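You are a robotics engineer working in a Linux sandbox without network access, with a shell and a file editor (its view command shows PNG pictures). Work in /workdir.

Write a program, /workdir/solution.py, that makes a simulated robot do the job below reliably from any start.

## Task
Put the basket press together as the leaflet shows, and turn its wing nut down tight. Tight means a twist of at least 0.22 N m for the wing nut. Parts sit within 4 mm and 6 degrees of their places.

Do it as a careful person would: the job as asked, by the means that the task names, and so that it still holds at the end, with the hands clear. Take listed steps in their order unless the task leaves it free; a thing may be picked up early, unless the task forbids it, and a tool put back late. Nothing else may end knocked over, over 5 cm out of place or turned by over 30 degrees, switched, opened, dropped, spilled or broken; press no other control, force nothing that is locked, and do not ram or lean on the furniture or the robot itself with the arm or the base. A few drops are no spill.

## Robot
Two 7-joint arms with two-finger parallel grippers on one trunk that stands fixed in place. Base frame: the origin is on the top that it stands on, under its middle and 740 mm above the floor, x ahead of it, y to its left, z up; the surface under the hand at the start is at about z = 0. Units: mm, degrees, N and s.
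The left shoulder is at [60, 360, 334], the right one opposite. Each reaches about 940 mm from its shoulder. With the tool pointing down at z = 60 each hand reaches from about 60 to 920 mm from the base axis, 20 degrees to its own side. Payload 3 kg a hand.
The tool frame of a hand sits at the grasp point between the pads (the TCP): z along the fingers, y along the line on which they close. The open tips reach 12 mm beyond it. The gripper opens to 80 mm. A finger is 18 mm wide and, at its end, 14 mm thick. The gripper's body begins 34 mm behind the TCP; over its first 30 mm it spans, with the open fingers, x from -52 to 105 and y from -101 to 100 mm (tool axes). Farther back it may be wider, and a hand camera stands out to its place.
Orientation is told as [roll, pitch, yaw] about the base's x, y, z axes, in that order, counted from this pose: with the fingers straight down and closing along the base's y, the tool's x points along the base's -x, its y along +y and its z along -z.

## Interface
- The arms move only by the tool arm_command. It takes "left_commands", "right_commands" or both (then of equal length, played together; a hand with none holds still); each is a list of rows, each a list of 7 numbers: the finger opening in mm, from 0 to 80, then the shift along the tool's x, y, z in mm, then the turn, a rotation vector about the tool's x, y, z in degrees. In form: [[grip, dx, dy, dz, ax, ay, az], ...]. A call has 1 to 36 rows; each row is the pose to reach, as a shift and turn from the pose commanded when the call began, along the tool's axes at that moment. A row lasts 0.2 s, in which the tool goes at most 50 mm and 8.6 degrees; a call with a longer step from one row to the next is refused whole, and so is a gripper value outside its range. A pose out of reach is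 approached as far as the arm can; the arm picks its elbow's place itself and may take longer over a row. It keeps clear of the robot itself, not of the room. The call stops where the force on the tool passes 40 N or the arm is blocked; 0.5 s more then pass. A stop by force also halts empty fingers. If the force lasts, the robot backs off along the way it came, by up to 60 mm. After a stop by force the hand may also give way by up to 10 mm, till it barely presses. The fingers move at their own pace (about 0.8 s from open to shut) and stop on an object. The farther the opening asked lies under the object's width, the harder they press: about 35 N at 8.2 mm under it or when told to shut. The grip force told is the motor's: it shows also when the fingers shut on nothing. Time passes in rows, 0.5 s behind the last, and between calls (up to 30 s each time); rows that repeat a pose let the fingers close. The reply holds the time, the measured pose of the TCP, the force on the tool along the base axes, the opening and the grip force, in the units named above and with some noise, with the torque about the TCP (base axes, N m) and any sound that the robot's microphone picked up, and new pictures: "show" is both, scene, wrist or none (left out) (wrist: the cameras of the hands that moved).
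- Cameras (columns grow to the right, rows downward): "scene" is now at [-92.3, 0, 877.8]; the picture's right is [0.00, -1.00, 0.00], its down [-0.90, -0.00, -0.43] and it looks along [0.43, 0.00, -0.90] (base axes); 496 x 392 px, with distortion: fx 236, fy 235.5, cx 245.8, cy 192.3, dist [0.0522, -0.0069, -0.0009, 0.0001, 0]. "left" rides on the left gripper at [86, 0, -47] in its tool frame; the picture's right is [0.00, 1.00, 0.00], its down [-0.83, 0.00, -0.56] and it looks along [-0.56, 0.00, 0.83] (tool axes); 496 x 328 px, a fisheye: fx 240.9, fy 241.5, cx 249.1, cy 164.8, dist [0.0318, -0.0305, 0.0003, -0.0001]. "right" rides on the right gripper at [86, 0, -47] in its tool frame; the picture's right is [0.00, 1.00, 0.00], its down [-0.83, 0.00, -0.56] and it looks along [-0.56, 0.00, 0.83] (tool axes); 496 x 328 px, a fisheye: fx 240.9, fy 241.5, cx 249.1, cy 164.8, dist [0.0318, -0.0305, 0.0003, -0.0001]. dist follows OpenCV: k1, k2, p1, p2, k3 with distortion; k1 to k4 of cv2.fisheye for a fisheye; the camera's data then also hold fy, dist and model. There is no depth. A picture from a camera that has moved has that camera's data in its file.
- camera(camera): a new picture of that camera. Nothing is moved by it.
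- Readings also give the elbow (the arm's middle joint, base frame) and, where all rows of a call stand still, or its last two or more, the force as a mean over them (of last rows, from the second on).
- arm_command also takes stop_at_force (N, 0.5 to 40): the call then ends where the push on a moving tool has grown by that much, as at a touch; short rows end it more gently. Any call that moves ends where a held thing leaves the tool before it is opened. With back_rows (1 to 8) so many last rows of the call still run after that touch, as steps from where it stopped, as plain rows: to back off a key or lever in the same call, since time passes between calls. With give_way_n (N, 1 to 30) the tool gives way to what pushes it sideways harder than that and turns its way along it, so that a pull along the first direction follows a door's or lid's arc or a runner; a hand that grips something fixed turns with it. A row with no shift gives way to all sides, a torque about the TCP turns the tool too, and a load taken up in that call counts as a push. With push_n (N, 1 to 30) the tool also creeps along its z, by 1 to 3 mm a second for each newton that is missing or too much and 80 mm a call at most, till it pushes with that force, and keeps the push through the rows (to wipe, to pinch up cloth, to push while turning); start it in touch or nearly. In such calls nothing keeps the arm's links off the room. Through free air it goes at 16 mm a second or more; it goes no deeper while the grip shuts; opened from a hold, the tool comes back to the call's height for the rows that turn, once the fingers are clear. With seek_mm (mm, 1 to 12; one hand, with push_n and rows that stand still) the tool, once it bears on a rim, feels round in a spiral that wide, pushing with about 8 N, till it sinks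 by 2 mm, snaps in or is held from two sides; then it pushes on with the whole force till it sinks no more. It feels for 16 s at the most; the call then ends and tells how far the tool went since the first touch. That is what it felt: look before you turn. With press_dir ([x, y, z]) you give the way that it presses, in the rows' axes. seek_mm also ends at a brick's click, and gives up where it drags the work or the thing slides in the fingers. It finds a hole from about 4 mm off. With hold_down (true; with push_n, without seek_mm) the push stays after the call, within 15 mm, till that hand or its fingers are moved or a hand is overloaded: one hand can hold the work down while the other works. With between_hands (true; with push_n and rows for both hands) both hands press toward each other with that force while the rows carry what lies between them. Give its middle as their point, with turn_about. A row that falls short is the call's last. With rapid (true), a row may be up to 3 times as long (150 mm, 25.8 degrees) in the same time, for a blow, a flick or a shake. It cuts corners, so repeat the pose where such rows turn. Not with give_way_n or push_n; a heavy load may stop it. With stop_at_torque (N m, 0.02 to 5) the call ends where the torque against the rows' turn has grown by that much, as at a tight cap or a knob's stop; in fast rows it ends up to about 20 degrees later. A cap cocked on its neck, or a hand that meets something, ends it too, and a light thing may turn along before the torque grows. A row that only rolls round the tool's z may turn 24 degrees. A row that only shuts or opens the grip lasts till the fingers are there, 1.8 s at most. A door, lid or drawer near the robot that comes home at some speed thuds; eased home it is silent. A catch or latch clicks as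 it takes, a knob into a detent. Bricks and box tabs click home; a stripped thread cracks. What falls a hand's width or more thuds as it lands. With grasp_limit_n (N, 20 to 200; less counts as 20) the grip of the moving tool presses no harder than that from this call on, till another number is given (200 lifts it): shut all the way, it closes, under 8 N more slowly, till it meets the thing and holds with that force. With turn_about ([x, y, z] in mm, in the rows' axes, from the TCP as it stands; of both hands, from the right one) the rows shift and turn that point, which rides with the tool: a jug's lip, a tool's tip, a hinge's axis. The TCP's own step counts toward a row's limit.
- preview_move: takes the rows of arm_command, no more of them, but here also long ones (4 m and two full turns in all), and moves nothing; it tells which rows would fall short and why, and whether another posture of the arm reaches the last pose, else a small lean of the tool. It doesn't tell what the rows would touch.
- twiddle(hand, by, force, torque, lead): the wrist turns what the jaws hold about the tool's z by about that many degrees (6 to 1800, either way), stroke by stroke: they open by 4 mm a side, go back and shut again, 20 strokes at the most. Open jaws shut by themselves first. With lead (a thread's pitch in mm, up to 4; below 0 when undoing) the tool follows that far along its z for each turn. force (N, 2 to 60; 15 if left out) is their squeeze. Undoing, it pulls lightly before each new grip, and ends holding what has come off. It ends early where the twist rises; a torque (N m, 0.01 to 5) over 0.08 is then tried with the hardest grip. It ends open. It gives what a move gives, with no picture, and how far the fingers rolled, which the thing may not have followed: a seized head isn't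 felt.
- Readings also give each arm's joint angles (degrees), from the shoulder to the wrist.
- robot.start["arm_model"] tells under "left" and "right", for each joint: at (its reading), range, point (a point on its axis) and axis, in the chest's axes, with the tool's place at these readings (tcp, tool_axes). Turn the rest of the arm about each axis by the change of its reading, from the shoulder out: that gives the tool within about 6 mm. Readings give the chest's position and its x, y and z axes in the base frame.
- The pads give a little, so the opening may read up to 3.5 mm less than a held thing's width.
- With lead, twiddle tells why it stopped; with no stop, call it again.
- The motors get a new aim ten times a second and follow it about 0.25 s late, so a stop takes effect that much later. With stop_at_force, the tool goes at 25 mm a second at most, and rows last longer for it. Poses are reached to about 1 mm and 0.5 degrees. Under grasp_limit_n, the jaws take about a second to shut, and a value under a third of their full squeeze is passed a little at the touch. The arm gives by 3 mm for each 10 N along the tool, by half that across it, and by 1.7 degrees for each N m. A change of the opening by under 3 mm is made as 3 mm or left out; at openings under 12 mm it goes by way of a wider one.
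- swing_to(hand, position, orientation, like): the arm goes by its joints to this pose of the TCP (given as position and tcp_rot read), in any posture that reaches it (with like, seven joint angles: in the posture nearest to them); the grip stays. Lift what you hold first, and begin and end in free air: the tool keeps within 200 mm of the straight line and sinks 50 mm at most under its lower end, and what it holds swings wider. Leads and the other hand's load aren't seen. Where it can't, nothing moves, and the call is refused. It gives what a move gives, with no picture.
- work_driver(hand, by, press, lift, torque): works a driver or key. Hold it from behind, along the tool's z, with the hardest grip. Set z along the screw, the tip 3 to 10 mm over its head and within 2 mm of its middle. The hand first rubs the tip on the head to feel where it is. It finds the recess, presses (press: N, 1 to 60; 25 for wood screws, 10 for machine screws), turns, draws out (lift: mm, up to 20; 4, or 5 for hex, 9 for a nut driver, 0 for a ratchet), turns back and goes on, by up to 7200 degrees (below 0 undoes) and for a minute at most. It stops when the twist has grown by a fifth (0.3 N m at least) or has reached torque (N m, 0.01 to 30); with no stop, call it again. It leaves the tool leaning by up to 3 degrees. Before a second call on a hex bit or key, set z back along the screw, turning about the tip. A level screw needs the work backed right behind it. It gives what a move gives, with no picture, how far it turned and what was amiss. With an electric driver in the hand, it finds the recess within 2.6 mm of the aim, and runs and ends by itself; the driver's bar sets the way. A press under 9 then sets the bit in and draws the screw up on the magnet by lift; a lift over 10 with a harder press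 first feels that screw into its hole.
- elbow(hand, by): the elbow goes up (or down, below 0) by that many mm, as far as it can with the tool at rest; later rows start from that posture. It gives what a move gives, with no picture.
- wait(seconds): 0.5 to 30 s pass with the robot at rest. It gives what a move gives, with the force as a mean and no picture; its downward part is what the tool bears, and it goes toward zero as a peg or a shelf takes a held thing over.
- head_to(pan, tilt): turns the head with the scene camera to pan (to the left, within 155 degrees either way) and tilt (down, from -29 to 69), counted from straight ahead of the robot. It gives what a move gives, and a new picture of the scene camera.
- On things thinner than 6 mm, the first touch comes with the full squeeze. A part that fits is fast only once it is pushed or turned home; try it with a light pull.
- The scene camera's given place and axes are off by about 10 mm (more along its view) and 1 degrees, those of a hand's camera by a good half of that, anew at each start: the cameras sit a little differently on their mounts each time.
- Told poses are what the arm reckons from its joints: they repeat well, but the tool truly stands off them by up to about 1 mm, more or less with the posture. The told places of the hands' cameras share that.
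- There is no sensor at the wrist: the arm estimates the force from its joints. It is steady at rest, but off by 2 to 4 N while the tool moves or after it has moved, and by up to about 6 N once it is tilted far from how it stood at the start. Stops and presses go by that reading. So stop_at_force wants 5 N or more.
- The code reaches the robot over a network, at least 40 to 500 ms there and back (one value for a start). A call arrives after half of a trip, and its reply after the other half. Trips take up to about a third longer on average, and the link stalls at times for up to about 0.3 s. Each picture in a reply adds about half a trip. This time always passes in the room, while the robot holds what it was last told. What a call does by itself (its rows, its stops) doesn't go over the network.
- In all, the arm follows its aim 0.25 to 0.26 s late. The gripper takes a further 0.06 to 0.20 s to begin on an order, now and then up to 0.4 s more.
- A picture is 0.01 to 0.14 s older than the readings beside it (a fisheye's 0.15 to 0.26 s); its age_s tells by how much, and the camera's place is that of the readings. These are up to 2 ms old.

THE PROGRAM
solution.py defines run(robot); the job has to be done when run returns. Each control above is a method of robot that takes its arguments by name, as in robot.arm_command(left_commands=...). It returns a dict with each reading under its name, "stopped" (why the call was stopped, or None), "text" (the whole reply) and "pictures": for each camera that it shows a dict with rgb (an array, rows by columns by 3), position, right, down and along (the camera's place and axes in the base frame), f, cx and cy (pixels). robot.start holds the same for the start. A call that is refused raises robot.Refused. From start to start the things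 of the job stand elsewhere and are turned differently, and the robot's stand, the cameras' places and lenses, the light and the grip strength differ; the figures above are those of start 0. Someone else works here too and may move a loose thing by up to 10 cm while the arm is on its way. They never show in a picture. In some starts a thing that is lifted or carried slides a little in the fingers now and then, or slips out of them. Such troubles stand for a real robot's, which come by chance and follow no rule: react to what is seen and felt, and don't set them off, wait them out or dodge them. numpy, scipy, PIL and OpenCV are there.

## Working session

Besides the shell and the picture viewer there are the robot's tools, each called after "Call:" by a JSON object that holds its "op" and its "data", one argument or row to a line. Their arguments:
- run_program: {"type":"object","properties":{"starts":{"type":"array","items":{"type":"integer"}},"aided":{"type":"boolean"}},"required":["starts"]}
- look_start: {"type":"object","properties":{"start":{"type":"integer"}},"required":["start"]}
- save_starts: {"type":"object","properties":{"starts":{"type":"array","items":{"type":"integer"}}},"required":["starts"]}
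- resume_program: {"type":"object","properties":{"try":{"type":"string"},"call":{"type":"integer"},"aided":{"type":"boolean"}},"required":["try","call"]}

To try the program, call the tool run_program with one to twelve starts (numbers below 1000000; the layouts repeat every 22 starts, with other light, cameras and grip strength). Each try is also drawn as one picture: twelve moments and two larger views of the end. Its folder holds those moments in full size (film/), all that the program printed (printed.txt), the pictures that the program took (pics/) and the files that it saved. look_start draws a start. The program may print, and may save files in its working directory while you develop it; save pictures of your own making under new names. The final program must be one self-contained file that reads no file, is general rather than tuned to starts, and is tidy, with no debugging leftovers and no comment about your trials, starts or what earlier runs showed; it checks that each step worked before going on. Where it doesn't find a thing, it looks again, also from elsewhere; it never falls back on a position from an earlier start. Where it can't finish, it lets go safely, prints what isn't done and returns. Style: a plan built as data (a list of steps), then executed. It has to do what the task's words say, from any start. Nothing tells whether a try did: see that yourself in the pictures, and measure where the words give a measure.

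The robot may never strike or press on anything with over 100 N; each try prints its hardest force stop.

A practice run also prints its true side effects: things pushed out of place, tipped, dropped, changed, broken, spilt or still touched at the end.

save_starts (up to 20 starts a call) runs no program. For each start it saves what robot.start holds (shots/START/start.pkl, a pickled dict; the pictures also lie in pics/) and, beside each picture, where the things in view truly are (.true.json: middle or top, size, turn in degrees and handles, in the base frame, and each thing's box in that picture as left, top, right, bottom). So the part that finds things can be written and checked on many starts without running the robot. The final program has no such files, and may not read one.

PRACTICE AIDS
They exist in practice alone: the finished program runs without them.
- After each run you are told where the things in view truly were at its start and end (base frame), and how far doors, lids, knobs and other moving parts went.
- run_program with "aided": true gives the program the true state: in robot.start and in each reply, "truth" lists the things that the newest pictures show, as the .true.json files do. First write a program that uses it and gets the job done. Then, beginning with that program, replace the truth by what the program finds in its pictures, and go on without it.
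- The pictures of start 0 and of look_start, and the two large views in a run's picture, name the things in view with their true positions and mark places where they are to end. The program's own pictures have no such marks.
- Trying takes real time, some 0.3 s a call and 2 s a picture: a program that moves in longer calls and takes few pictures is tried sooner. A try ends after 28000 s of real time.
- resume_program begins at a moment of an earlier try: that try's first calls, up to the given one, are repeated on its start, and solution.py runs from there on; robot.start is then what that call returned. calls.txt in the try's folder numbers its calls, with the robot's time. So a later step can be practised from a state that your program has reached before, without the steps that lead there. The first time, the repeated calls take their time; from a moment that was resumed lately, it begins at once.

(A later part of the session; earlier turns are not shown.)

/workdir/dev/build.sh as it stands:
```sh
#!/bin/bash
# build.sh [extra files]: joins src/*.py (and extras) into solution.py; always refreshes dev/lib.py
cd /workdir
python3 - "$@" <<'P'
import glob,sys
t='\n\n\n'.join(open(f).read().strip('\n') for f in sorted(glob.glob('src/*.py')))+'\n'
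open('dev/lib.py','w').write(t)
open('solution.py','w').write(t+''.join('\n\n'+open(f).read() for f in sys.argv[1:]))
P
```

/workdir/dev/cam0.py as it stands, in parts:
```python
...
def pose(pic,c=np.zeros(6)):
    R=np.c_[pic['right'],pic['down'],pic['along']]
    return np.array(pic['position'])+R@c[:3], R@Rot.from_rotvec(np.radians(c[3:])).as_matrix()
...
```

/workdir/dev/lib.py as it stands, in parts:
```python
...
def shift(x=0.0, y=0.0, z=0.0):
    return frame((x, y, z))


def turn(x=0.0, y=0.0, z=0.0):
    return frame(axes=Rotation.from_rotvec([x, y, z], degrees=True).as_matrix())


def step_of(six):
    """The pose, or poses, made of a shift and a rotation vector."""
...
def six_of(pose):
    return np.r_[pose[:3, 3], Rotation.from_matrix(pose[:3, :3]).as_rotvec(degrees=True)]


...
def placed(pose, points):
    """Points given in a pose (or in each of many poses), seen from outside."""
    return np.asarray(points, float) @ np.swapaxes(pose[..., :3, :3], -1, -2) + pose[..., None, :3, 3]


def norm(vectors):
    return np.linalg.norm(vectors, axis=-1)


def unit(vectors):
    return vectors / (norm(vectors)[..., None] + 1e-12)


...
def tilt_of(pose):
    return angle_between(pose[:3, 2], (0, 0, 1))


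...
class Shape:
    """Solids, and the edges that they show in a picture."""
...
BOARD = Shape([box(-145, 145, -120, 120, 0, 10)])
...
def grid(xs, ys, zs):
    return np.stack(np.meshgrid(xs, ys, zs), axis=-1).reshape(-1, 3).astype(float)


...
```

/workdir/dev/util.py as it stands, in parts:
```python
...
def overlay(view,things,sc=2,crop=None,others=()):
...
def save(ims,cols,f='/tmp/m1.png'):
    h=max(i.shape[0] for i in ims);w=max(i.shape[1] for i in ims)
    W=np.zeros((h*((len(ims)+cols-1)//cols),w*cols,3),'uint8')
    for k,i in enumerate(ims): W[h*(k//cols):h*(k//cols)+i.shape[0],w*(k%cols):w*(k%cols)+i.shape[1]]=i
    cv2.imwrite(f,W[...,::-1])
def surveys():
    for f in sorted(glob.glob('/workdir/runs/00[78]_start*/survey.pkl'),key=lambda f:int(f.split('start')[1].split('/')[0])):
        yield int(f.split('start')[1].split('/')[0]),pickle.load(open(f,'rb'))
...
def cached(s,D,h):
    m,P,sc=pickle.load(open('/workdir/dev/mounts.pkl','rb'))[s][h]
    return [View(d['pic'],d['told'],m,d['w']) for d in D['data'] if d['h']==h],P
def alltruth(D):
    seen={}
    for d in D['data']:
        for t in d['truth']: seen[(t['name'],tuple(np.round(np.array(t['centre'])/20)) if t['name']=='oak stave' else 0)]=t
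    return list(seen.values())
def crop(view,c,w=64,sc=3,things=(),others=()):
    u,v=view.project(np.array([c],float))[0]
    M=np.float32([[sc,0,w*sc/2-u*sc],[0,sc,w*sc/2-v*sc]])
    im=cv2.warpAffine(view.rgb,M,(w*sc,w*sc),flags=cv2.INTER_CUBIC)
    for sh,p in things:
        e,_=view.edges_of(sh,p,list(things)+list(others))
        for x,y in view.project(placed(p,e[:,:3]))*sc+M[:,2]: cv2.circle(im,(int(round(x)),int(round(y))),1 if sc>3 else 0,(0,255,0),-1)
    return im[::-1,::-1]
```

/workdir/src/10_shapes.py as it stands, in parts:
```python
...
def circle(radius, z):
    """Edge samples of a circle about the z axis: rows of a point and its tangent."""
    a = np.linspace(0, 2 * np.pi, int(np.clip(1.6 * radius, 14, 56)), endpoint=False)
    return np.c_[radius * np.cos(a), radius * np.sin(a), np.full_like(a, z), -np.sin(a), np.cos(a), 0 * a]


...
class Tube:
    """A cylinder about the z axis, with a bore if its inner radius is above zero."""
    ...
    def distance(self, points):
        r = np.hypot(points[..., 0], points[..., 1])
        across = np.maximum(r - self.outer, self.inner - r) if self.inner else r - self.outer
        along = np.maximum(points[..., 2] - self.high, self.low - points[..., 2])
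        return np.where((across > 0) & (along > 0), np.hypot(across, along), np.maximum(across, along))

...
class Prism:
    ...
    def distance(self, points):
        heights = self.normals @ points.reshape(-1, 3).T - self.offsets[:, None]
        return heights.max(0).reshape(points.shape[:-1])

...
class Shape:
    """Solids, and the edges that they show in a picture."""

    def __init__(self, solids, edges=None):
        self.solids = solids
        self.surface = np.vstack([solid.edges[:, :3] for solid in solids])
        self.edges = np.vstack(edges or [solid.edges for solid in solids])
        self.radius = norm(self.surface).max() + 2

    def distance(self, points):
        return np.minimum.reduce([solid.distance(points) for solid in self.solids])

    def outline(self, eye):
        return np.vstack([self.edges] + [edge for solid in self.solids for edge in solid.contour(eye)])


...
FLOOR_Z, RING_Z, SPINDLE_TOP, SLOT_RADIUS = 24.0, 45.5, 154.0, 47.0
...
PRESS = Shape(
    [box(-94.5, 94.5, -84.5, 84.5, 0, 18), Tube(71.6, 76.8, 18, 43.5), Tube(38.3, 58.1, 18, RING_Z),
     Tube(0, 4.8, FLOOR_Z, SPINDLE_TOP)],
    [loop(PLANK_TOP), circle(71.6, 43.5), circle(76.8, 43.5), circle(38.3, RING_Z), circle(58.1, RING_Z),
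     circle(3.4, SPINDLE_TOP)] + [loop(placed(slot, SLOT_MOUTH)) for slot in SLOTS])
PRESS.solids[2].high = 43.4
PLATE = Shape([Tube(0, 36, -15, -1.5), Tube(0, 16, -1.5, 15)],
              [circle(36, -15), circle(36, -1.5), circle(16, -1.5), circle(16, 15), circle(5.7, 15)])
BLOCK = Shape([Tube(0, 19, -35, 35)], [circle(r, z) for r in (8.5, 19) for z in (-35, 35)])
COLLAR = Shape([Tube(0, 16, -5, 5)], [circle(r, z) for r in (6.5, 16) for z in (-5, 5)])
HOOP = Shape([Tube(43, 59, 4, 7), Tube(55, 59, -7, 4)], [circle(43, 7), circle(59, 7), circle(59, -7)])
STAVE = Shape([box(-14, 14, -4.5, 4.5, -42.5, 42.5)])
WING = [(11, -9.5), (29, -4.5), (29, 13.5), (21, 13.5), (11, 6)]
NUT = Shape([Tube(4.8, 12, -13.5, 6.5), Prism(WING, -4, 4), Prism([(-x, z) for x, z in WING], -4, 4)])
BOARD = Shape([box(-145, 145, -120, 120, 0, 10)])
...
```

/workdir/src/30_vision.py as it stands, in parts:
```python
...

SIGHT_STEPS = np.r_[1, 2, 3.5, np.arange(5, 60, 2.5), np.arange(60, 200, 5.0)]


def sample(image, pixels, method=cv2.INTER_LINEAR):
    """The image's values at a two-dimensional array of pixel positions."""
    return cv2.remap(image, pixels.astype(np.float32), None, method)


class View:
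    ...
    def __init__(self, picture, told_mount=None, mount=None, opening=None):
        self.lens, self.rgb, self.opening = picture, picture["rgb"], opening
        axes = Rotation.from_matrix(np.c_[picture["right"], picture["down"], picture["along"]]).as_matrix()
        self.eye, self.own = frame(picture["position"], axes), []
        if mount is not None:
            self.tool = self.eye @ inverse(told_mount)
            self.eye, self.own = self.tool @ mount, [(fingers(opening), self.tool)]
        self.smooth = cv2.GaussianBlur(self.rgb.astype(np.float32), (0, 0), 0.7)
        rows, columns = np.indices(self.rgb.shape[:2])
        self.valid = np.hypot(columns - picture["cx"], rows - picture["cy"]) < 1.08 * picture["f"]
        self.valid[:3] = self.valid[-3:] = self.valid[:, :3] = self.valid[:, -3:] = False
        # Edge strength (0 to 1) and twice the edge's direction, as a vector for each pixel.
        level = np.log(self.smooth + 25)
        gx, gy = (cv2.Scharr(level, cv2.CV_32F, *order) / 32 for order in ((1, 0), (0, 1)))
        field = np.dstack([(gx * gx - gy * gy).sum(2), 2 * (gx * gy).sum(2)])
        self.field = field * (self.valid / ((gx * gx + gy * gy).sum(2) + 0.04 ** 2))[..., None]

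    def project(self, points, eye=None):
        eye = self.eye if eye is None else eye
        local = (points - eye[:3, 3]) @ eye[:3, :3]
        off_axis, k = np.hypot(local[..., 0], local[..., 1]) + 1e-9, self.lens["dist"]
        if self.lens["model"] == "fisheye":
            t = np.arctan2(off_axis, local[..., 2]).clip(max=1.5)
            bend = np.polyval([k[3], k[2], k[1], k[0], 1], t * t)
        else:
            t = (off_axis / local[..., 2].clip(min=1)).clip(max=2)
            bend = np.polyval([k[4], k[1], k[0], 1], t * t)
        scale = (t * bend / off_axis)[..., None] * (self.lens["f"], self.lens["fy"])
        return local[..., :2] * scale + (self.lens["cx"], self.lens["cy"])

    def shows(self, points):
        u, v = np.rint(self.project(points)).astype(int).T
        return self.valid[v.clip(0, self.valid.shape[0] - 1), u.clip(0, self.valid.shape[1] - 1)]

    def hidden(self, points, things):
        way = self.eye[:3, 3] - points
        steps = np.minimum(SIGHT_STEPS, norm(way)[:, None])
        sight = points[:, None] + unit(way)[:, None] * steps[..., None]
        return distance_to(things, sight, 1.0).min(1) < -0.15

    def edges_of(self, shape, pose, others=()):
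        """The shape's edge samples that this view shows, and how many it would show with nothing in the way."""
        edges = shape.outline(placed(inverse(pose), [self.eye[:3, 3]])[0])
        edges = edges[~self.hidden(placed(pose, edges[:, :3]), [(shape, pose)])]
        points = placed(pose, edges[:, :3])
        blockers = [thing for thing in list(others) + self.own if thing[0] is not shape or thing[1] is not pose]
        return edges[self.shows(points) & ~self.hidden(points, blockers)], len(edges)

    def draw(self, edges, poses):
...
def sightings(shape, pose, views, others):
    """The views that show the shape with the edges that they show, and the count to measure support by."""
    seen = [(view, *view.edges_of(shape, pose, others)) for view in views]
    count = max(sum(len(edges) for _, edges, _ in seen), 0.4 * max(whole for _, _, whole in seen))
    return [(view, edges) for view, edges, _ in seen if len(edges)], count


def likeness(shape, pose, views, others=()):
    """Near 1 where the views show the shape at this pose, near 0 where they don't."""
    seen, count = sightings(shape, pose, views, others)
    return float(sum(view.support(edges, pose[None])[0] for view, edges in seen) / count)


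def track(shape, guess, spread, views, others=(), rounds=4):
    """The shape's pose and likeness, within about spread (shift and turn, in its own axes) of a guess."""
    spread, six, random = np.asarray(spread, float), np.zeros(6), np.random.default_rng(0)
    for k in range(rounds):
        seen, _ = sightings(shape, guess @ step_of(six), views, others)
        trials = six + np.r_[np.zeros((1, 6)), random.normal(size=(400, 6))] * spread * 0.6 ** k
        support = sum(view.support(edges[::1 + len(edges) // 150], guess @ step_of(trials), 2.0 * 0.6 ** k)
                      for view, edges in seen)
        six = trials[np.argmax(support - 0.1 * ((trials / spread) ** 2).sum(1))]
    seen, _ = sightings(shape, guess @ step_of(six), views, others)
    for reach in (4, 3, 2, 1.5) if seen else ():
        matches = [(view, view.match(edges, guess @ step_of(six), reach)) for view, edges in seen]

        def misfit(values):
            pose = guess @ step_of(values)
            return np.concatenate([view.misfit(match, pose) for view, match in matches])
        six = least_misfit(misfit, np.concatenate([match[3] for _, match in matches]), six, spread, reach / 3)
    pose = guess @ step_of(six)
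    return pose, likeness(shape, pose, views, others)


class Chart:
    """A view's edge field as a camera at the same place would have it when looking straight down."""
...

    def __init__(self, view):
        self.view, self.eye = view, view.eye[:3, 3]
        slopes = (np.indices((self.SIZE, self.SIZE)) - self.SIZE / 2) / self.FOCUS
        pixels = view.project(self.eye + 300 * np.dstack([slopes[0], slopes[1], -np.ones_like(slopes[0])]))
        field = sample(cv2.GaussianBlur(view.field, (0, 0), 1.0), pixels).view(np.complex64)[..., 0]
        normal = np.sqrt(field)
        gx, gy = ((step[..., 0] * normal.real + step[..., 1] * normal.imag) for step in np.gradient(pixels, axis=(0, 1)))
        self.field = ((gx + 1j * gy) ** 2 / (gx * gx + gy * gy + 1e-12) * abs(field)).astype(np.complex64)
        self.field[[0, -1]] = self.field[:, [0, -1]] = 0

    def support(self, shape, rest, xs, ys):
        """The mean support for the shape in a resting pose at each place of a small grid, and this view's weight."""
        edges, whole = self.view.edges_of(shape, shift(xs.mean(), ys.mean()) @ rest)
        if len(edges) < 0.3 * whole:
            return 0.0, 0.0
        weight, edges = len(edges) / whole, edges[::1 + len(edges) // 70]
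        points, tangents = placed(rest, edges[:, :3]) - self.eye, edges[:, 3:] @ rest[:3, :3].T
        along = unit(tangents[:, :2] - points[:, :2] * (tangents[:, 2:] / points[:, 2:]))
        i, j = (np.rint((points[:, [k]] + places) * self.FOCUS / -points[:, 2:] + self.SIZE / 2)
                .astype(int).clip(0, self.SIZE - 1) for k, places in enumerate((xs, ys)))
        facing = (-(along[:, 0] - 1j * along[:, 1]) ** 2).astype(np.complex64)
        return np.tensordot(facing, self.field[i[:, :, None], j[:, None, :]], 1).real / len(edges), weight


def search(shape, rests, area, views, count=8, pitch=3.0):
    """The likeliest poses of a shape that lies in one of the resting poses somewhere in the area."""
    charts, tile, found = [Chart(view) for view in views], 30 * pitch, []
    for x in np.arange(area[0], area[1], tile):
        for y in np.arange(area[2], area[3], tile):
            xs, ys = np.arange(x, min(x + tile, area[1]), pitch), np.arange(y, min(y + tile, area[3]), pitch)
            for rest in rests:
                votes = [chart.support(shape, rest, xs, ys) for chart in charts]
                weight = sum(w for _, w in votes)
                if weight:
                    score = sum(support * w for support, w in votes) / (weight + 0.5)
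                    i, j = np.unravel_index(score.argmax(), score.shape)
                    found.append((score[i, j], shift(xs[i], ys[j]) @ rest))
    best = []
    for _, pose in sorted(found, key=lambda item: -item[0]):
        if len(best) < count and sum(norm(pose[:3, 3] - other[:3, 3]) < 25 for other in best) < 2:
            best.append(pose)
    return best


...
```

View /tmp/m1.png

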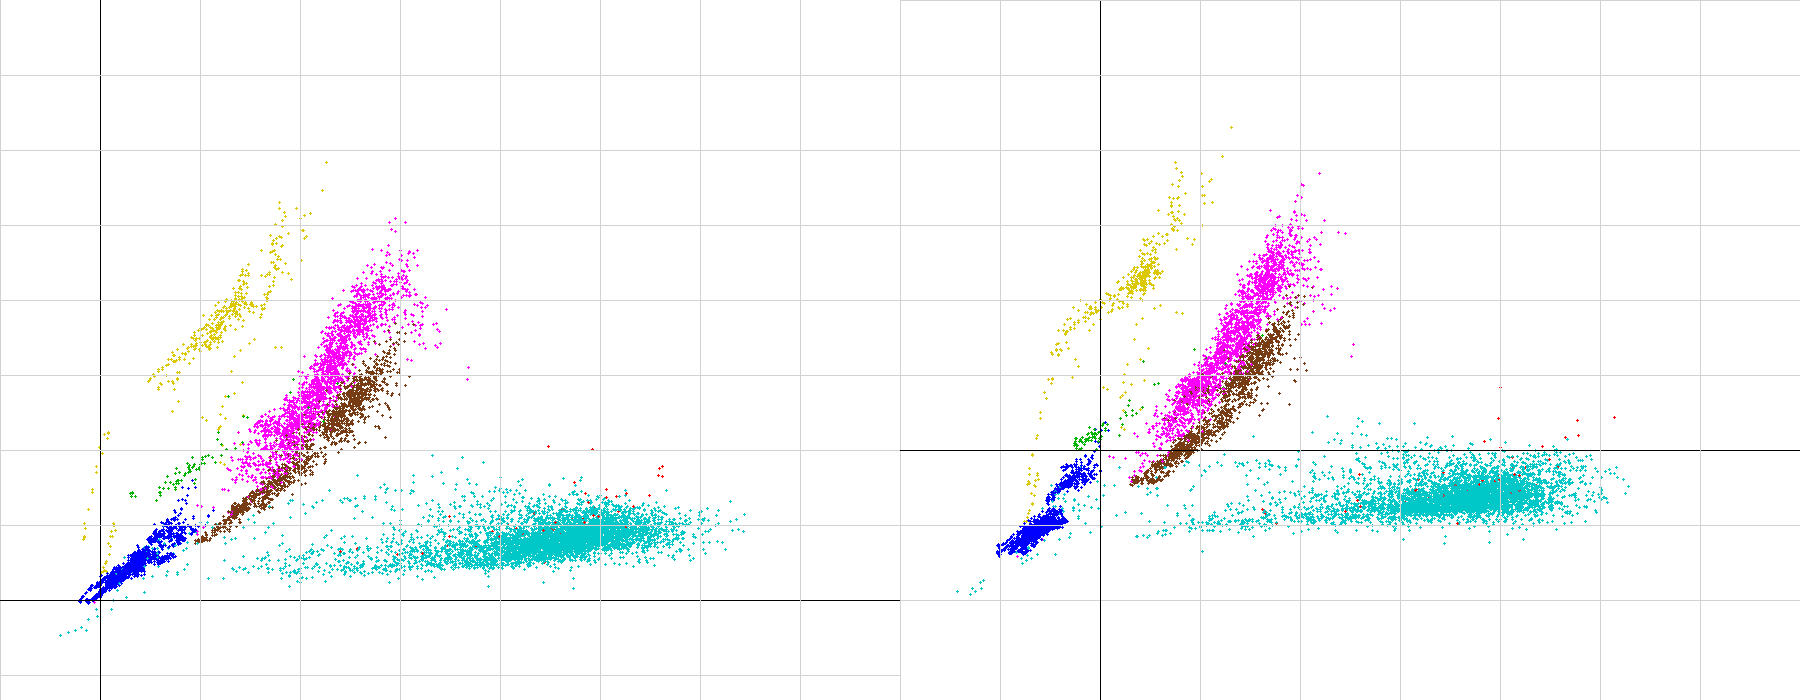

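```bash
cd /workdir && python3 - <<'E'
import re
p='src/10_shapes.py';t=open(p).read()
t=t.replace('''    """Solids, and the edges that they show in a picture."""

    def __init__(self, solids, edges=None):
        self.solids = solids
        self.surface = np.vstack([solid.edges[:, :3] for solid in solids])
        self.edges = np.vstack(edges or [solid.edges for solid in solids])
        self.radius = norm(self.surface).max() + 2
''','''    """Solids, with the edges and the tint (ranges of hue and saturation) that they show in a picture."""

    def __init__(self, solids, edges=None, tint=None):
        self.solids, self.tint = solids, tint
        self.surface = np.vstack([solid.edges[:, :3] for solid in solids])
        self.edges = np.vstack(edges or [solid.edges for solid in solids])
        self.radius = norm(self.surface).max() + 2
        points = np.random.default_rng(0).uniform(self.surface.min(0), self.surface.max(0), (600, 3))
        self.core = points[self.distance(points) < -1.2][:40]
''')
t=t.replace('''Tube(38.3, 58.1, 18, RING_Z),
''','''Tube(38.3, 58.1, 18, 43.4),
''').replace('PRESS.solids[2].high = 43.4\n','')
t=t.replace("circle(5.7, 15)])","circle(5.7, 15)], (32, 51, 0.42, 1.3))")
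t=t.replace("for z in (-35, 35)])","for z in (-35, 35)], (52, 70, 0.3, 0.85))")
t=t.replace("for z in (-5, 5)])","for z in (-5, 5)], (64, 95, 0.55, 2))")
t=t.replace("circle(59, -7)])","circle(59, -7)], (-180, 180, -1, 0.38))")
t=t.replace("-42.5, 42.5)])","-42.5, 42.5)], tint=(42, 60, 0.6, 1.6))")
t=t.replace("for x, z in WING], -4, 4)])","for x, z in WING], -4, 4)],\n            tint=(-10, 28, 0.3, 2.5))")
open(p,'w').write(t)
p='src/30_vision.py';t=open(p).read()
t=t.replace('''+ 0.04 ** 2))[..., None]
''','''+ 0.04 ** 2))[..., None]
        # Hue and saturation, freed of the camera's colour cast by way of the wood that fills most of any picture.
        ratios = -np.diff(np.log(self.smooth + 8), axis=2)
        wood = self.valid & (norm(ratios - WOOD_RATIOS) < 0.2)
        ratios += WOOD_RATIOS - np.median(np.vstack([ratios[wood], WOOD_RATIOS]), axis=0)
        self.hue, self.saturation = np.degrees(np.arctan2(ratios[..., 1], ratios[..., 0])), norm(ratios)

    def tinted(self, tint):
        """1 where the picture has this tint, 0 elsewhere."""
        low, high, pale, deep = tint or (-999, 999, -9, 9)
        inside = np.minimum(np.minimum(self.hue - low, high - self.hue) / 4,
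                            np.minimum(self.saturation - pale, deep - self.saturation) / 0.1)
        return (0.5 + inside).clip(0, 1) * self.valid
''')
t=t.replace('''np.arange(60, 200, 5.0)]
''','''np.arange(60, 200, 5.0)]
WOOD_RATIOS = np.float32([0.25, 0.38])  # log(red / green) and log(green / blue)
''')
t=t.replace('''        points = placed(pose, edges[:, :3])
        blockers = [thing for thing in list(others) + self.own if thing[0] is not shape or thing[1] is not pose]
        return edges[self.shows(points) & ~self.hidden(points, blockers)], len(edges)
''','''        return edges[self.in_sight(placed(pose, edges[:, :3]), others)], len(edges)
''')
t=t.replace('''    def edges_of(''','''    def in_sight(self, points, others=()):
        return self.shows(points) & ~self.hidden(points, list(others) + self.own)

    def edges_of(''')
t=t.replace('''    seen, count = sightings(shape, pose, views, others)
    return float(sum(view.support(edges, pose[None])[0] for view, edges in seen) / count)
''','''    seen, count = sightings(shape, pose, views, others)
    support = sum(view.support(edges, pose[None])[0] for view, edges in seen) / count
    return float(support * min(1, tint_share(shape, pose[None], views, others)[0] / 0.6))
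''')
t=t.replace('''def likeness(''','''def tint_share(shape, poses, views, others):
    """For each of some poses near the first, the share of the shape that has its tint in the views."""
    total, count = np.zeros(len(poses)), 1e-9
    for view in views:
        core = shape.core[view.in_sight(placed(poses[0], shape.core), others)]
        if len(core):
            total += sample(view.tinted(shape.tint), view.project(placed(poses, core))).sum(1)
            count += len(core)
    return total / count


def likeness(''')
t=t.replace('''        seen, _ = sightings(shape, guess @ step_of(six), views, others)
        trials = six + np.r_[np.zeros((1, 6)), random.normal(size=(400, 6))] * spread * 0.6 ** k
        support = sum(view.support(edges[::1 + len(edges) // 150], guess @ step_of(trials), 2.0 * 0.6 ** k)
                      for view, edges in seen)
        six = trials[np.argmax(support - 0.1 * ((trials / spread) ** 2).sum(1))]
''','''        trials = six + np.r_[np.zeros((1, 6)), random.normal(size=(400, 6))] * spread * 0.6 ** k
        poses = guess @ step_of(trials)
        seen, count = sightings(shape, poses[0], views, others)
        support = sum(view.support(edges, poses, 2.0 * 0.6 ** k) for view, edges in seen) / count
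        support += 0.5 * tint_share(shape, poses, views, others)
        six = trials[np.argmax(support - 0.001 * ((trials / spread) ** 2).sum(1))]
''')
t=t.replace('''    def __init__(self, view):
        self.view, self.eye = view, view.eye[:3, 3]''','''    def __init__(self, view, shape):
        self.view, self.shape, self.eye = view, shape, view.eye[:3, 3]''')
i=t.index('    def support(self, shape, rest, xs, ys)');j=t.index('def search(')
t=t[:i].rstrip('\n')+'''
        self.tinted = sample(view.tinted(shape.tint), pixels)

    def values(self, image, points, xs, ys):
        """The image's values at each point (given from the eye), for each shift of a grid."""
        i, j = (np.rint((points[:, [k]] + places) * self.FOCUS / -points[:, 2:] + self.SIZE / 2)
                .astype(int).clip(0, self.SIZE - 1) for k, places in enumerate((xs, ys)))
        return image[i[:, :, None], j[:, None, :]]

    def support(self, rest, xs, ys):
        """The support for the shape in a resting pose at each place of a small grid, and this view's weight."""
        edges, whole = self.view.edges_of(self.shape, shift(xs.mean(), ys.mean()) @ rest)
        if len(edges) < 0.3 * whole:
            return 0.0, 0.0
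        weight, edges = len(edges) / whole, edges[::1 + len(edges) // 70]
        points, tangents = placed(rest, edges[:, :3]) - self.eye, edges[:, 3:] @ rest[:3, :3].T
        along = unit(tangents[:, :2] - points[:, :2] * (tangents[:, 2:] / points[:, 2:]))
        facing = (-(along[:, 0] - 1j * along[:, 1]) ** 2).astype(np.complex64)
        # Less the mean direction, so that wood grain supports nothing.
        support = np.tensordot(facing - facing.mean(), self.values(self.field, points, xs, ys), 1).real / len(edges)
        tint = self.values(self.tinted, placed(rest, self.shape.core) - self.eye, xs, ys).mean(0)
        return (support + 0.3) * tint, weight


'''+t[j:]
t=t.replace("[Chart(view) for view in views]","[Chart(view, shape) for view in views]")
open(p,'w').write(t)
E
sed -i 's/e,_=view.edges_of(sh,p,list(things)+list(others))/e,_=view.edges_of(sh,p,[t for t in list(things)+list(others) if t[1] is not p])/' dev/util.py
dev/build.sh dev/x_survey.py
cat > dev/t_find.py <<'E'
import sys; sys.path.insert(0,'/workdir/dev')
from util import *
AREA=(90,600,-600,-90)
K={'pressing plate':(PLATE,[shift(z=24)],[4,4,3,7,7,.1]),'steel hoop':(HOOP,[shift(z=16)],[4,4,3,4,4,.1]),
 'pressing block':(BLOCK,[shift(z=44)]+[shift(z=19)@turn(z=a)@turn(y=90) for a in range(0,180,20)],[4,4,4,6,6,.1]),
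 'brass collar':(COLLAR,[shift(z=14)],[3,3,3,14,14,.1]),
 'wing nut':(NUT,[shift(z=20)@turn(z=a) for a in range(0,180,30)]+[shift(z=14)@turn(z=a)@turn(x=90) for a in range(0,360,30)],[3,3,3,12,12,12])}
ims=[]
for s,D in surveys():
    V,P=cached(s,D,'right');T=alltruth(D)
    for n,(sh,rests,sp) in K.items():
        t0=time.time();t=[t for t in T if t['name']==n][0]
        c=search(sh,rests,AREA,V[4:],5);t1=time.time()
        R=sorted([track(sh,p,sp,V[4:]) for p in c],key=lambda r:-r[1])
        good=[r for r in R if norm(r[0][:3,3]-t['centre'])<15];bad=[r for r in R if norm(r[0][:3,3]-t['centre'])>=15]
        print(s,n,'tilt',t['tilt'],'|',(good[0][0][:3,3]-t['centre'],round(tilt_of(good[0][0])),round(good[0][1],2)) if good else None,'bad',(bad[0][0][:3,3].round(),round(bad[0][1],2)) if bad else None,'%.1f %.1f'%(t1-t0,time.time()-t1),flush=True)
E
time python3 dev/t_find.py
```

```text
Traceback (most recent call last):
  File "/workdir/dev/t_find.py", line 13, in <module>
    c=search(sh,rests,AREA,V[4:],5);t1=time.time()
  File "/workdir/dev/lib.py", line 519, in search
    votes = [chart.support(shape, rest, xs, ys) for chart in charts]
             ~~~~~~~~~~~~~^^^^^^^^^^^^^^^^^^^^^
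TypeError: Chart.support() takes 4 positional arguments but 5 were given

real	0m1.508s
user	0m1.414s
sys	0m0.313s
```

```bash
cd /workdir && sed -i 's/chart.support(shape, rest, xs, ys)/chart.support(rest, xs, ys)/' src/30_vision.py && dev/build.sh dev/x_survey.py && time python3 dev/t_find.py
```

```text
0 pressing plate tilt 0 | (array([ 2.11,  0.11, -0.59]), 1, 0.59) bad (array([ 285., -108.,   24.]), 0.36) 0.8 1.0
0 steel hoop tilt 0 | (array([2.  , 0.  , 0.11]), 2, 0.9) bad (array([ 514., -168.,   20.]), 0.22) 0.8 0.9
0 pressing block tilt 0 | None bad (array([ 269., -513.,   14.]), 0.46) 2.3 0.9
0 brass collar tilt 25 | (array([ 2.03,  0.37, -1.06]), 22, 0.55) bad (array([  92., -577.,   11.]), 0.08) 0.7 0.6
0 wing nut tilt 0 | (array([ 1.33, -0.28, -2.83]), 1, 0.59) bad (array([285., -88.,  30.]), 0.3) 4.7 0.8
1 pressing plate tilt 0 | (array([ 0.63, -0.16, -2.72]), 2, 0.77) bad (array([ 326., -150.,   17.]), 0.23) 0.8 1.2
1 steel hoop tilt 9 | (array([-0.48,  2.3 , -1.39]), 7, 0.75) bad (array([254., -78.,  26.]), 0.64) 0.9 0.9
1 pressing block tilt 90 | (array([7.18, 2.01, 1.98]), 78, 0.52) bad (array([ 396., -274.,   12.]), 0.46) 2.1 0.7
1 brass collar tilt 0 | (array([ 1.5 ,  1.21, -2.36]), 2, 0.77) bad (array([ 462., -401.,   14.]), 0.01) 0.7 0.5
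1 wing nut tilt 0 | None bad (array([ 222., -136.,   12.]), 0.4) 4.2 1.0
2 pressing plate tilt 11 | (array([-0.45, -0.32,  3.15]), 11, 0.77) bad (array([ 260., -101.,   37.]), 0.17) 0.8 0.9
2 steel hoop tilt 0 | (array([-1.03,  0.9 ,  1.32]), 0, 0.89) bad (array([  80., -358.,   17.]), 0.2) 0.7 0.9
2 pressing block tilt 90 | (array([-2.15,  0.74,  2.05]), 90, 0.61) bad (array([ 313., -464.,   12.]), 0.36) 2.4 0.9
2 brass collar tilt 29 | (array([-0.64,  2.03, -3.64]), 13, 0.55) bad (array([ 134., -534.,    7.]), 0.07) 0.8 0.6
2 wing nut tilt 0 | (array([-1.28,  1.09, -1.66]), 0, 0.62) bad (array([ 238., -347.,   19.]), 0.25) 4.1 0.8
3 pressing plate tilt 0 | (array([-0.76,  2.07, -2.57]), 1, 0.81) bad (array([ 315., -214.,   20.]), 0.26) 0.8 1.1
3 steel hoop tilt 0 | (array([-0.7 ,  3.09, -0.8 ]), 2, 0.78) bad (array([ 264., -110.,   27.]), 0.53) 0.8 1.0
3 pressing block tilt 0 | (array([ 1.18,  1.5 , -5.1 ]), 1, 0.6) bad (array([ 318., -610.,   14.]), 0.4) 2.4 0.9
3 brass collar tilt 0 | (array([ 0.34,  2.38, -4.27]), 7, 0.74) bad (array([ 483., -559.,   21.]), 0.01) 0.7 0.6
3 wing nut tilt 0 | (array([ 1.22,  2.85, -3.37]), 70, 0.42) bad (array([ 264., -190.,   18.]), 0.32) 4.5 0.9
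7 pressing plate tilt 0 | (array([-1.16,  0.41, -1.65]), 0, 0.77) bad (array([ 411., -141.,   19.]), 0.22) 0.9 1.3
7 steel hoop tilt 0 | (array([-1.42,  0.12, -2.79]), 0, 0.74) bad (array([319., -94.,  29.]), 0.71) 0.9 0.9
7 pressing block tilt 90 | None bad (array([ 410., -389.,   20.]), 0.29) 2.4 0.8
7 brass collar tilt 0 | (array([-1.72,  0.19, -2.42]), 1, 0.75) bad (array([ 422., -370.,   13.]), 0.0) 0.7 0.6
7 wing nut tilt 27 | None bad (array([ 283., -148.,   12.]), 0.37) 4.5 1.0
9 pressing plate tilt 9 | (array([ 0.28, -0.83, -1.22]), 9, 0.79) bad (array([364., -88.,  24.]), 0.26) 0.8 1.0
9 steel hoop tilt 0 | (array([ 1.76, -0.5 , -1.08]), 1, 0.85) bad (array([ 566., -127.,   10.]), 0.26) 0.9 0.8
9 pressing block tilt 90 | (array([ 1.14, -1.15, -0.58]), 91, 0.64) bad (array([ 316., -514.,   16.]), 0.4) 2.5 0.9
9 brass collar tilt 0 | (array([ 1.2 ,  0.01, -2.93]), 6, 0.65) bad (array([ 265., -609.,   18.]), 0.03) 0.7 0.7
9 wing nut tilt 0 | (array([ 0.93, -1.22, -1.3 ]), 1, 0.63) bad (array([321., -92.,  29.]), 0.27) 4.3 0.8
14 pressing plate tilt 0 | (array([ 0.28, -1.76, -2.56]), 1, 0.78) bad (array([320., -82.,  29.]), 0.23) 0.7 0.8
14 steel hoop tilt 0 | (array([ 0.84, -1.36, -2.34]), 1, 0.88) bad (array([ 556., -113.,   17.]), 0.29) 0.7 0.8
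14 pressing block tilt 90 | None bad (array([ 364., -239.,   15.]), 0.44) 2.3 0.9
14 brass collar tilt 0 | (array([ 0.81, -1.88, -1.42]), 14, 0.72) bad (array([ 137., -586.,   10.]), 0.12) 0.7 0.5
14 wing nut tilt 90 | (array([ 0.4 , -1.51, -1.65]), 88, 0.63) bad (array([280., -83.,  26.]), 0.19) 4.2 0.7
15 pressing plate tilt 15 | (array([-1.33, -0.69, -0.95]), 15, 0.77) bad (array([ 260., -100.,   37.]), 0.38) 0.8 1.1
15 steel hoop tilt 0 | (array([-0.8 ,  0.  , -1.01]), 1, 0.83) bad (array([583., -89.,  18.]), 0.23) 0.8 0.9
15 pressing block tilt 0 | (array([-0.89,  4.07, -0.36]), 6, 0.53) bad (array([ 350., -262.,   11.]), 0.44) 2.3 0.8
15 brass collar tilt 33 | (array([-1.34,  0.  , -2.62]), 3, 0.57) bad (array([ 133., -578.,    8.]), 0.11) 0.7 0.6
15 wing nut tilt 0 | (array([-1.4 , -0.71, -2.36]), 3, 0.65) bad (array([250., -81.,  30.]), 0.21) 4.3 0.8
16 pressing plate tilt 0 | (array([-1.91,  0.01, -1.14]), 0, 0.86) bad (array([278., -93.,  34.]), 0.42) 0.8 1.0
16 steel hoop tilt 0 | (array([-1.49,  0.5 , -1.86]), 0, 0.87) bad (array([ 561., -127.,   12.]), 0.25) 0.8 0.9
16 pressing block tilt 0 | (array([ 1.23,  4.22, -1.73]), 7, 0.48) bad (array([ 347., -251.,   18.]), 0.47) 2.3 0.8
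16 brass collar tilt 0 | (array([-1.78,  0.09, -2.01]), 0, 0.83) bad (array([ 130., -578.,    8.]), 0.13) 0.7 0.6
16 wing nut tilt 90 | (array([-2.11, -0.51, -1.51]), 89, 0.65) bad (array([ 168., -412.,   13.]), 0.22) 3.5 0.5
17 pressing plate tilt 10 | (array([-0.73,  1.52,  0.85]), 11, 0.8) bad (array([ 309., -109.,   33.]), 0.36) 0.6 0.8
17 steel hoop tilt 0 | (array([-0.93,  2.19,  0.84]), 1, 0.82) bad (array([ 562., -149.,   14.]), 0.25) 0.7 0.7
17 pressing block tilt 0 | (array([-1.11,  2.04, -0.26]), 1, 0.7) bad (array([ 315., -512.,   13.]), 0.46) 1.7 0.7
17 brass collar tilt 22 | (array([-1.09,  2.28, -1.62]), 24, 0.62) bad (array([ 134., -580.,    6.]), 0.23) 0.7 0.6
17 wing nut tilt 0 | (array([-0.96,  2.24, -2.3 ]), 1, 0.67) bad (array([287., -86.,  27.]), 0.28) 4.1 0.7
18 pressing plate tilt 10 | (array([-2.09, -0.41, -0.31]), 10, 0.78) bad (array([ 373., -140.,   19.]), 0.24) 0.7 1.0
18 steel hoop tilt 0 | (array([-2.3 ,  0.27, -0.77]), 1, 0.9) bad (array([ 298., -254.,    3.]), 0.5) 0.8 0.8
18 pressing block tilt 0 | (array([-1.63,  9.7 , -0.15]), 15, 0.47) bad (array([ 262., -563.,   13.]), 0.44) 2.3 0.9
18 brass collar tilt 0 | (array([-1.82,  0.91, -1.84]), 2, 0.8) bad (array([  98., -602.,   20.]), 0.03) 0.7 0.5
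18 wing nut tilt 0 | (array([-2.54, -0.54, -1.8 ]), 1, 0.73) bad (array([ 280., -108.,   15.]), 0.36) 4.5 0.8
real	2m25.211s
user	3m33.990s
sys	0m4.213s
```

```bash
cd /workdir && cat > /tmp/a.py <<'E'
import sys; sys.path.insert(0,'/workdir/dev')
from util import *
ims=[]
for s,D in surveys():
    V,P=cached(s,D,'right');T=alltruth(D)
    t=[t for t in T if t['name']=='pressing block'][0]
    rests=[np.eye(4)] if t['tilt']<45 else [turn(z=a)@turn(y=90) for a in range(0,180,20)]
    p,sc=max([track(BLOCK,shift(*t['centre'])@r,[2,2,2,5,5,.1],V[4:]) for r in rests],key=lambda r:r[1])
    print(s,t['centre'],t['yaw'],p[:3,3],p[:3,2],sc)
    for v in V[5:7]:
        ims.append(crop(v,p[:3,3],80,3,[(BLOCK,p)]))
        r=v.rgb;v.rgb=np.dstack([norm(v.field)*255]*2+[v.tinted(BLOCK.tint)*255]).astype('uint8');ims.append(crop(v,p[:3,3],80,3));v.rgb=r
save(ims,8)
E
python3 /tmp/a.py
```

```text
0 [414.0, -415.0, 45.0] 100.0 [ 415.88 -414.78   44.61] [-0. -0.  1.] 0.5777854908561519
1 [534.0, -457.0, 18.0] 96.0 [ 535.81 -455.78   17.2 ] [ 0.99  0.1  -0.01] 0.5202805207588328
2 [531.0, -244.0, 18.0] -90.0 [ 528.91 -243.22   19.91] [ 1. -0.  0.] 0.6117206137639052
3 [455.0, -499.0, 45.0] 148.0 [ 456.04 -497.33   40.29] [-0.01 -0.01  1.  ] 0.5946286232783665
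7 [516.0, -554.0, 19.0] 38.0 [ 514.31 -554.15   16.75] [-0.62  0.78 -0.01] 0.48079514985245253
9 [417.0, -464.0, 18.0] 0.0 [ 418.13 -465.09   17.43] [ 0.01  1.   -0.01] 0.6375725234040496
14 [453.0, -452.0, 19.0] -171.0 [ 453.49 -454.13   19.36] [-0.15  0.99 -0.01] 0.5932568640855848
15 [455.0, -384.0, 45.0] -123.0 [ 454.33 -383.36   44.08] [ 0.01 -0.01  1.  ] 0.5816053873589749
16 [428.0, -404.0, 45.0] -68.0 [ 428.08 -401.7    43.2 ] [-0.04 -0.05  1.  ] 0.48364111913638674
17 [490.0, -375.0, 45.0] 172.0 [ 488.94 -372.98   44.71] [-0.01 -0.    1.  ] 0.6962816909562936
18 [403.0, -388.0, 45.0] -174.0 [ 401.6  -387.83   43.61] [-0.01  0.    1.  ] 0.4742900439574388
```

View /tmp/m1.png

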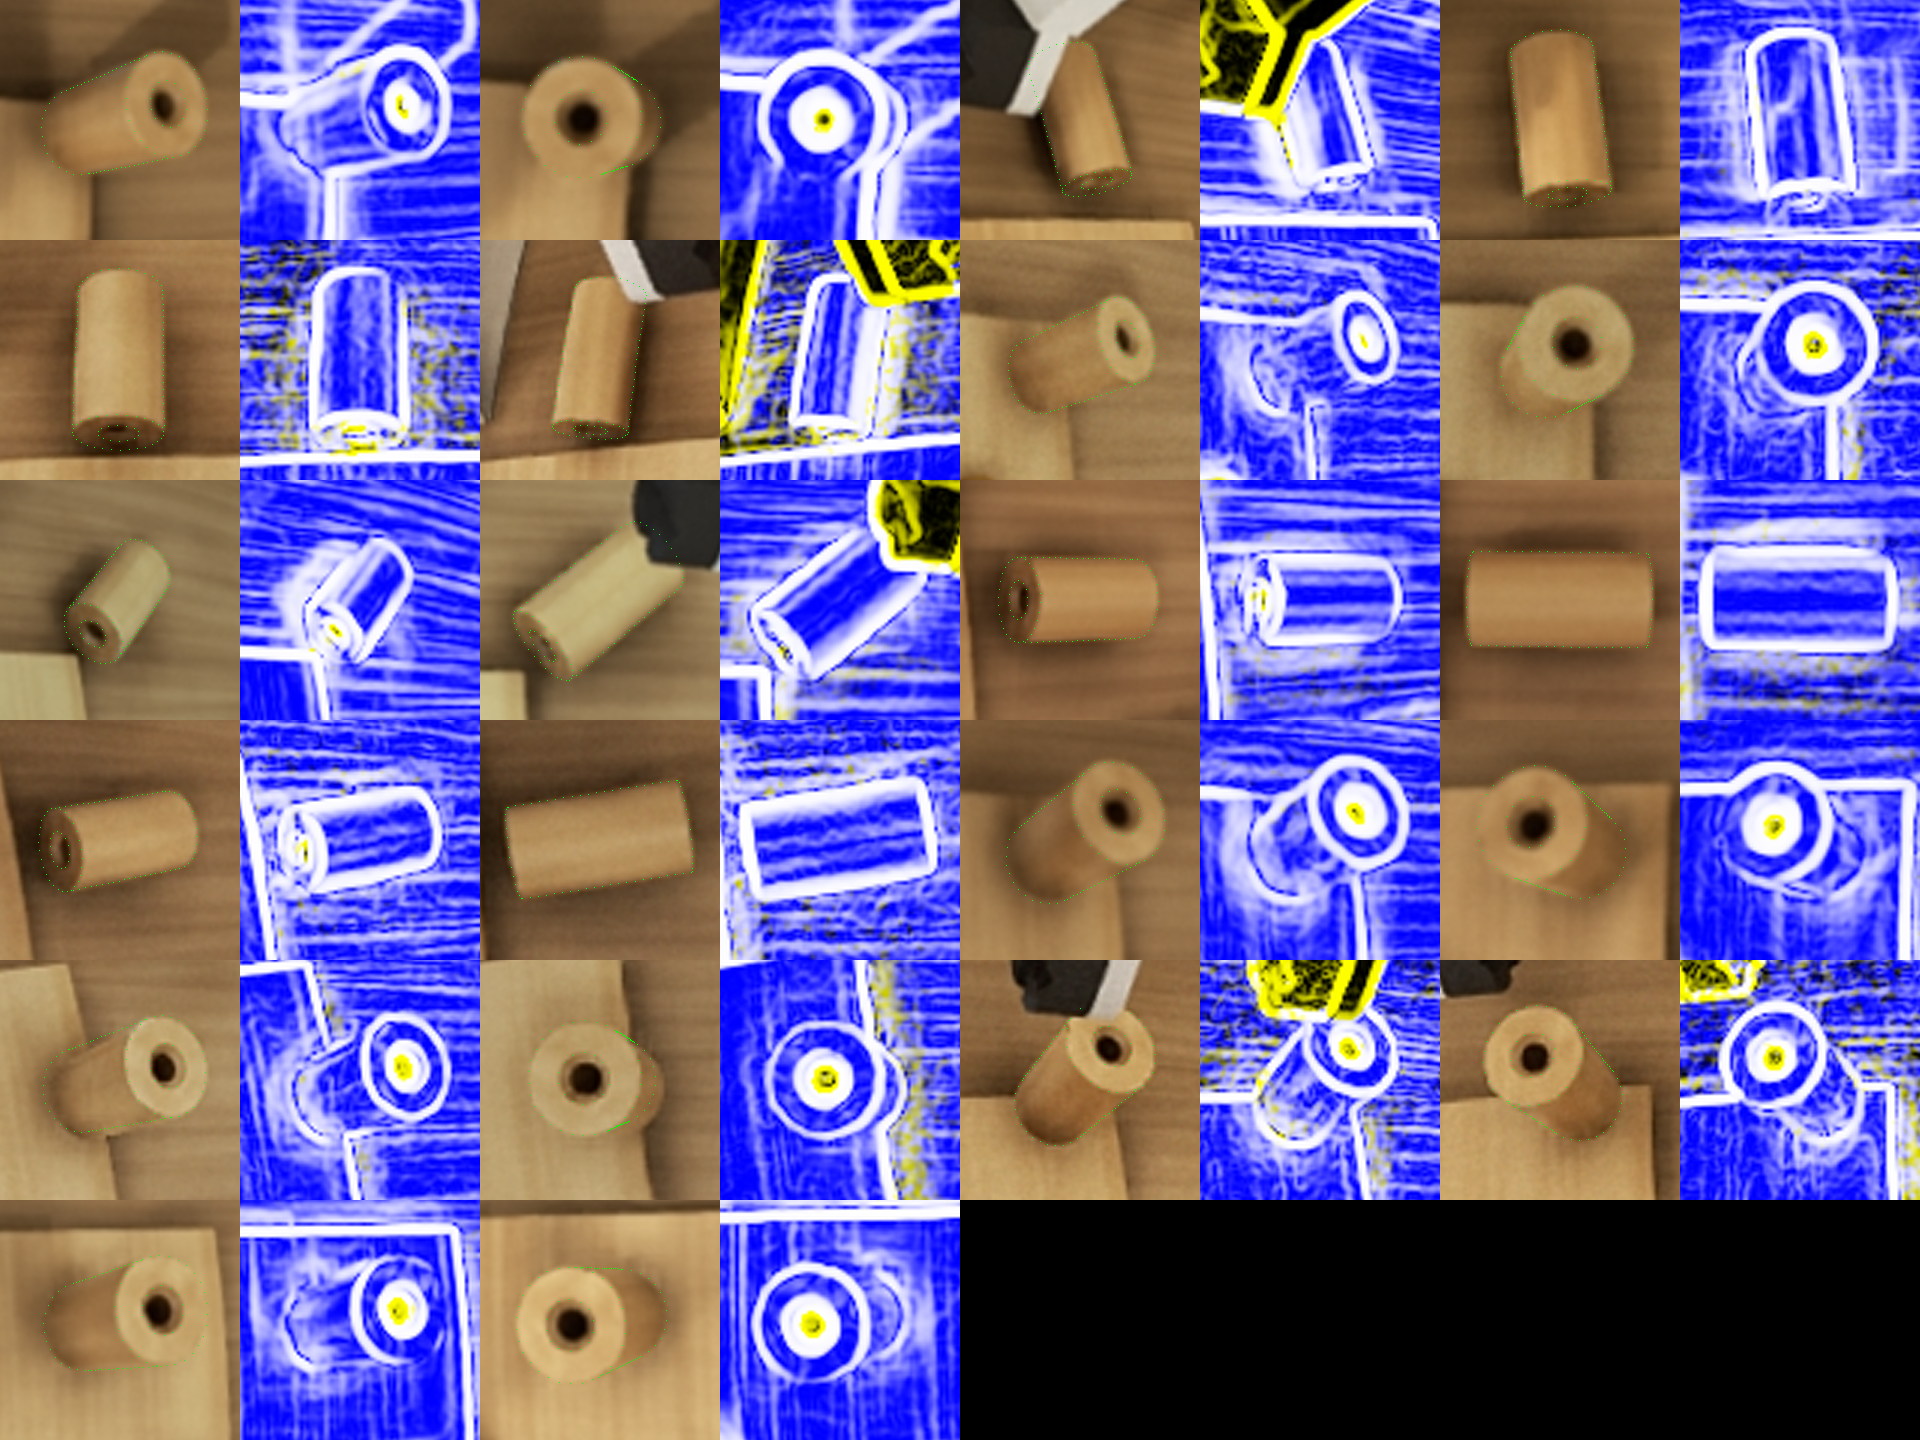

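```bash
cd /workdir && cat > /tmp/a.py <<'E'
import sys; sys.path.insert(0,'/workdir/dev')
from util import *
ims=[]
for s,D in surveys():
    if s not in (2,9,17): continue
    V,P=cached(s,D,'right');T=alltruth(D)
    for t in T:
        if t['name'] not in('oak stave',) and s==2: print(t)
    b=[t for t in T if t['name']=='fittings board'][0]
    B=max([track(BOARD,p,[4,4,.5,.1,.1,2],V[4:]) for p in search(BOARD,[turn(z=a) for a in range(-12,13,3)],(200,450,-500,-200),V[4:],3,4.)],key=lambda r:r[1])
    print(s,b,six_of(B[0]),B[1])
    for nm,off,rs,zs in (('glass',(-28,-285),(32,34,36,38),(84,88,92,96)),('holder',(-112,-258),(30,32,34,36,38),(50,56,62,68,74,80))):
        c=B[0][:2,3]+off;best=[]
        for r in rs:
            for z in zs:
                sh=Shape([Tube(0,r,0,z)],[circle(r,z)]);sh.outline=lambda e,sh=sh:sh.edges
                p=search(sh,[np.eye(4)],(c[0]-40,c[0]+40,c[1]-40,c[1]+40),V[6:],1)[0]
                p,sc=track(sh,p,[1.5,1.5,2,.1,.1,.1],V[4:],rounds=2);best.append((round(sc,2),r,z,p[:3,3].round(1).tolist()))
        print(nm,sorted(best)[::-1][:3])
    ims.append(overlay(V[7],[(BOARD,B[0])],2))
save(ims,2)
E
python3 /tmp/a.py
```

```text
{'name': 'basket press', 'centre': [231.0, 47.0, 77.0], 'size': [190.0, 191.0, 154.0], 'yaw': -151.0, 'tilt': 0, 'foot_top_z': [0.0, 154.0]}
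{'name': 'pressing plate', 'centre': [177.0, -156.0, 21.0], 'size': [72.0, 72.0, 30.0], 'yaw': 67.0, 'tilt': 11, 'foot_top_z': [-2.0, 45.0]}
{'name': 'steel hoop', 'centre': [366.0, -188.0, 17.0], 'size': [118.0, 118.0, 14.0], 'yaw': -180.0, 'tilt': 0, 'foot_top_z': [10.0, 24.0]}
{'name': 'pressing block', 'centre': [531.0, -244.0, 18.0], 'size': [38.0, 38.0, 70.0], 'yaw': -90.0, 'tilt': 90, 'foot_top_z': [-8.0, 45.0]}
{'name': 'brass collar', 'centre': [357.0, -378.0, 12.0], 'size': [32.0, 32.0, 10.0], 'yaw': 179.0, 'tilt': 29, 'foot_top_z': [0.0, 25.0]}
{'name': 'wing nut', 'centre': [244.0, -365.0, 24.0], 'size': [58.0, 24.0, 27.0], 'yaw': 96.0, 'tilt': 0, 'foot_top_z': [10.0, 37.0]}
{'name': 'press leaflet', 'centre': [606.0, 55.0, 133.0], 'size': [420.0, 193.0, 265.0], 'yaw': -90.0, 'tilt': 0, 'foot_top_z': [0.0, 265.0]}
{'name': 'fittings board', 'centre': [344.0, -252.0, 5.0], 'size': [240.0, 290.0, 10.0], 'yaw': -89.0, 'tilt': 0, 'foot_top_z': [0.0, 10.0]}
{'name': 'stave board', 'centre': [342.0, 346.0, 12.0], 'size': [240.0, 290.0, 24.0], 'yaw': -89.0, 'tilt': 0, 'foot_top_z': [0.0, 24.0]}
{'name': 'glass holder', 'centre': [228.0, -508.0, 38.0], 'size': [86.0, 59.0, 56.0], 'yaw': -90.0, 'tilt': 0, 'foot_top_z': [10.0, 66.0]}
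{'name': 'gilt-rimmed glass', 'centre': [312.0, -535.0, 51.0], 'size': [56.0, 55.0, 82.0], 'yaw': -90.0, 'tilt': 0, 'foot_top_z': [10.0, 92.0]}
2 {'name': 'fittings board', 'centre': [344.0, -252.0, 5.0], 'size': [240.0, 290.0, 10.0], 'yaw': -89.0, 'tilt': 0, 'foot_top_z': [0.0, 10.0]} [ 342.7  -250.48   -0.99    0.07   -0.01    0.89] 0.6691827980624853
glass [(0.44, 32, 84, [313.3, -538.2, -0.5]), (0.43, 32, 96, [317.5, -531.6, -5.0]), (0.43, 32, 92, [317.5, -531.8, -2.0])]
holder [(0.73, 30, 50, [225.0, -494.4, -2.8]), (0.68, 30, 56, [226.6, -493.2, -5.7]), (0.4, 30, 62, [233.4, -489.8, -6.1])]
9 {'name': 'fittings board', 'centre': [340.0, -291.0, 5.0], 'size': [240.0, 290.0, 10.0], 'yaw': -87.0, 'tilt': 0, 'foot_top_z': [0.0, 10.0]} [ 341.62 -290.91   -1.03   -0.07   -0.02    2.77] 0.8070820856141512
glass [(0.44, 32, 92, [315.5, -587.8, 0.2]), (0.44, 32, 88, [315.5, -591.5, 1.0]), (0.42, 32, 84, [313.3, -592.7, 3.5])]
holder [(0.72, 30, 50, [225.9, -546.9, -3.1]), (0.71, 30, 56, [227.7, -545.4, -5.6]), (0.55, 30, 62, [233.6, -541.3, -4.7])]
17 {'name': 'fittings board', 'centre': [347.0, -296.0, 5.0], 'size': [240.0, 290.0, 10.0], 'yaw': -87.0, 'tilt': 0, 'foot_top_z': [0.0, 10.0]} [ 345.79 -292.77   -1.07    0.01   -0.04    3.4 ] 0.7408076241177532
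glass [(0.48, 32, 84, [312.0, -590.2, -2.3]), (0.42, 32, 92, [313.4, -585.9, -2.5]), (0.42, 32, 88, [313.7, -589.0, -1.8])]
holder [(0.73, 30, 50, [225.5, -543.1, -2.6]), (0.68, 30, 56, [226.7, -541.6, -6.1]), (0.44, 30, 62, [233.6, -533.9, -1.6])]
```

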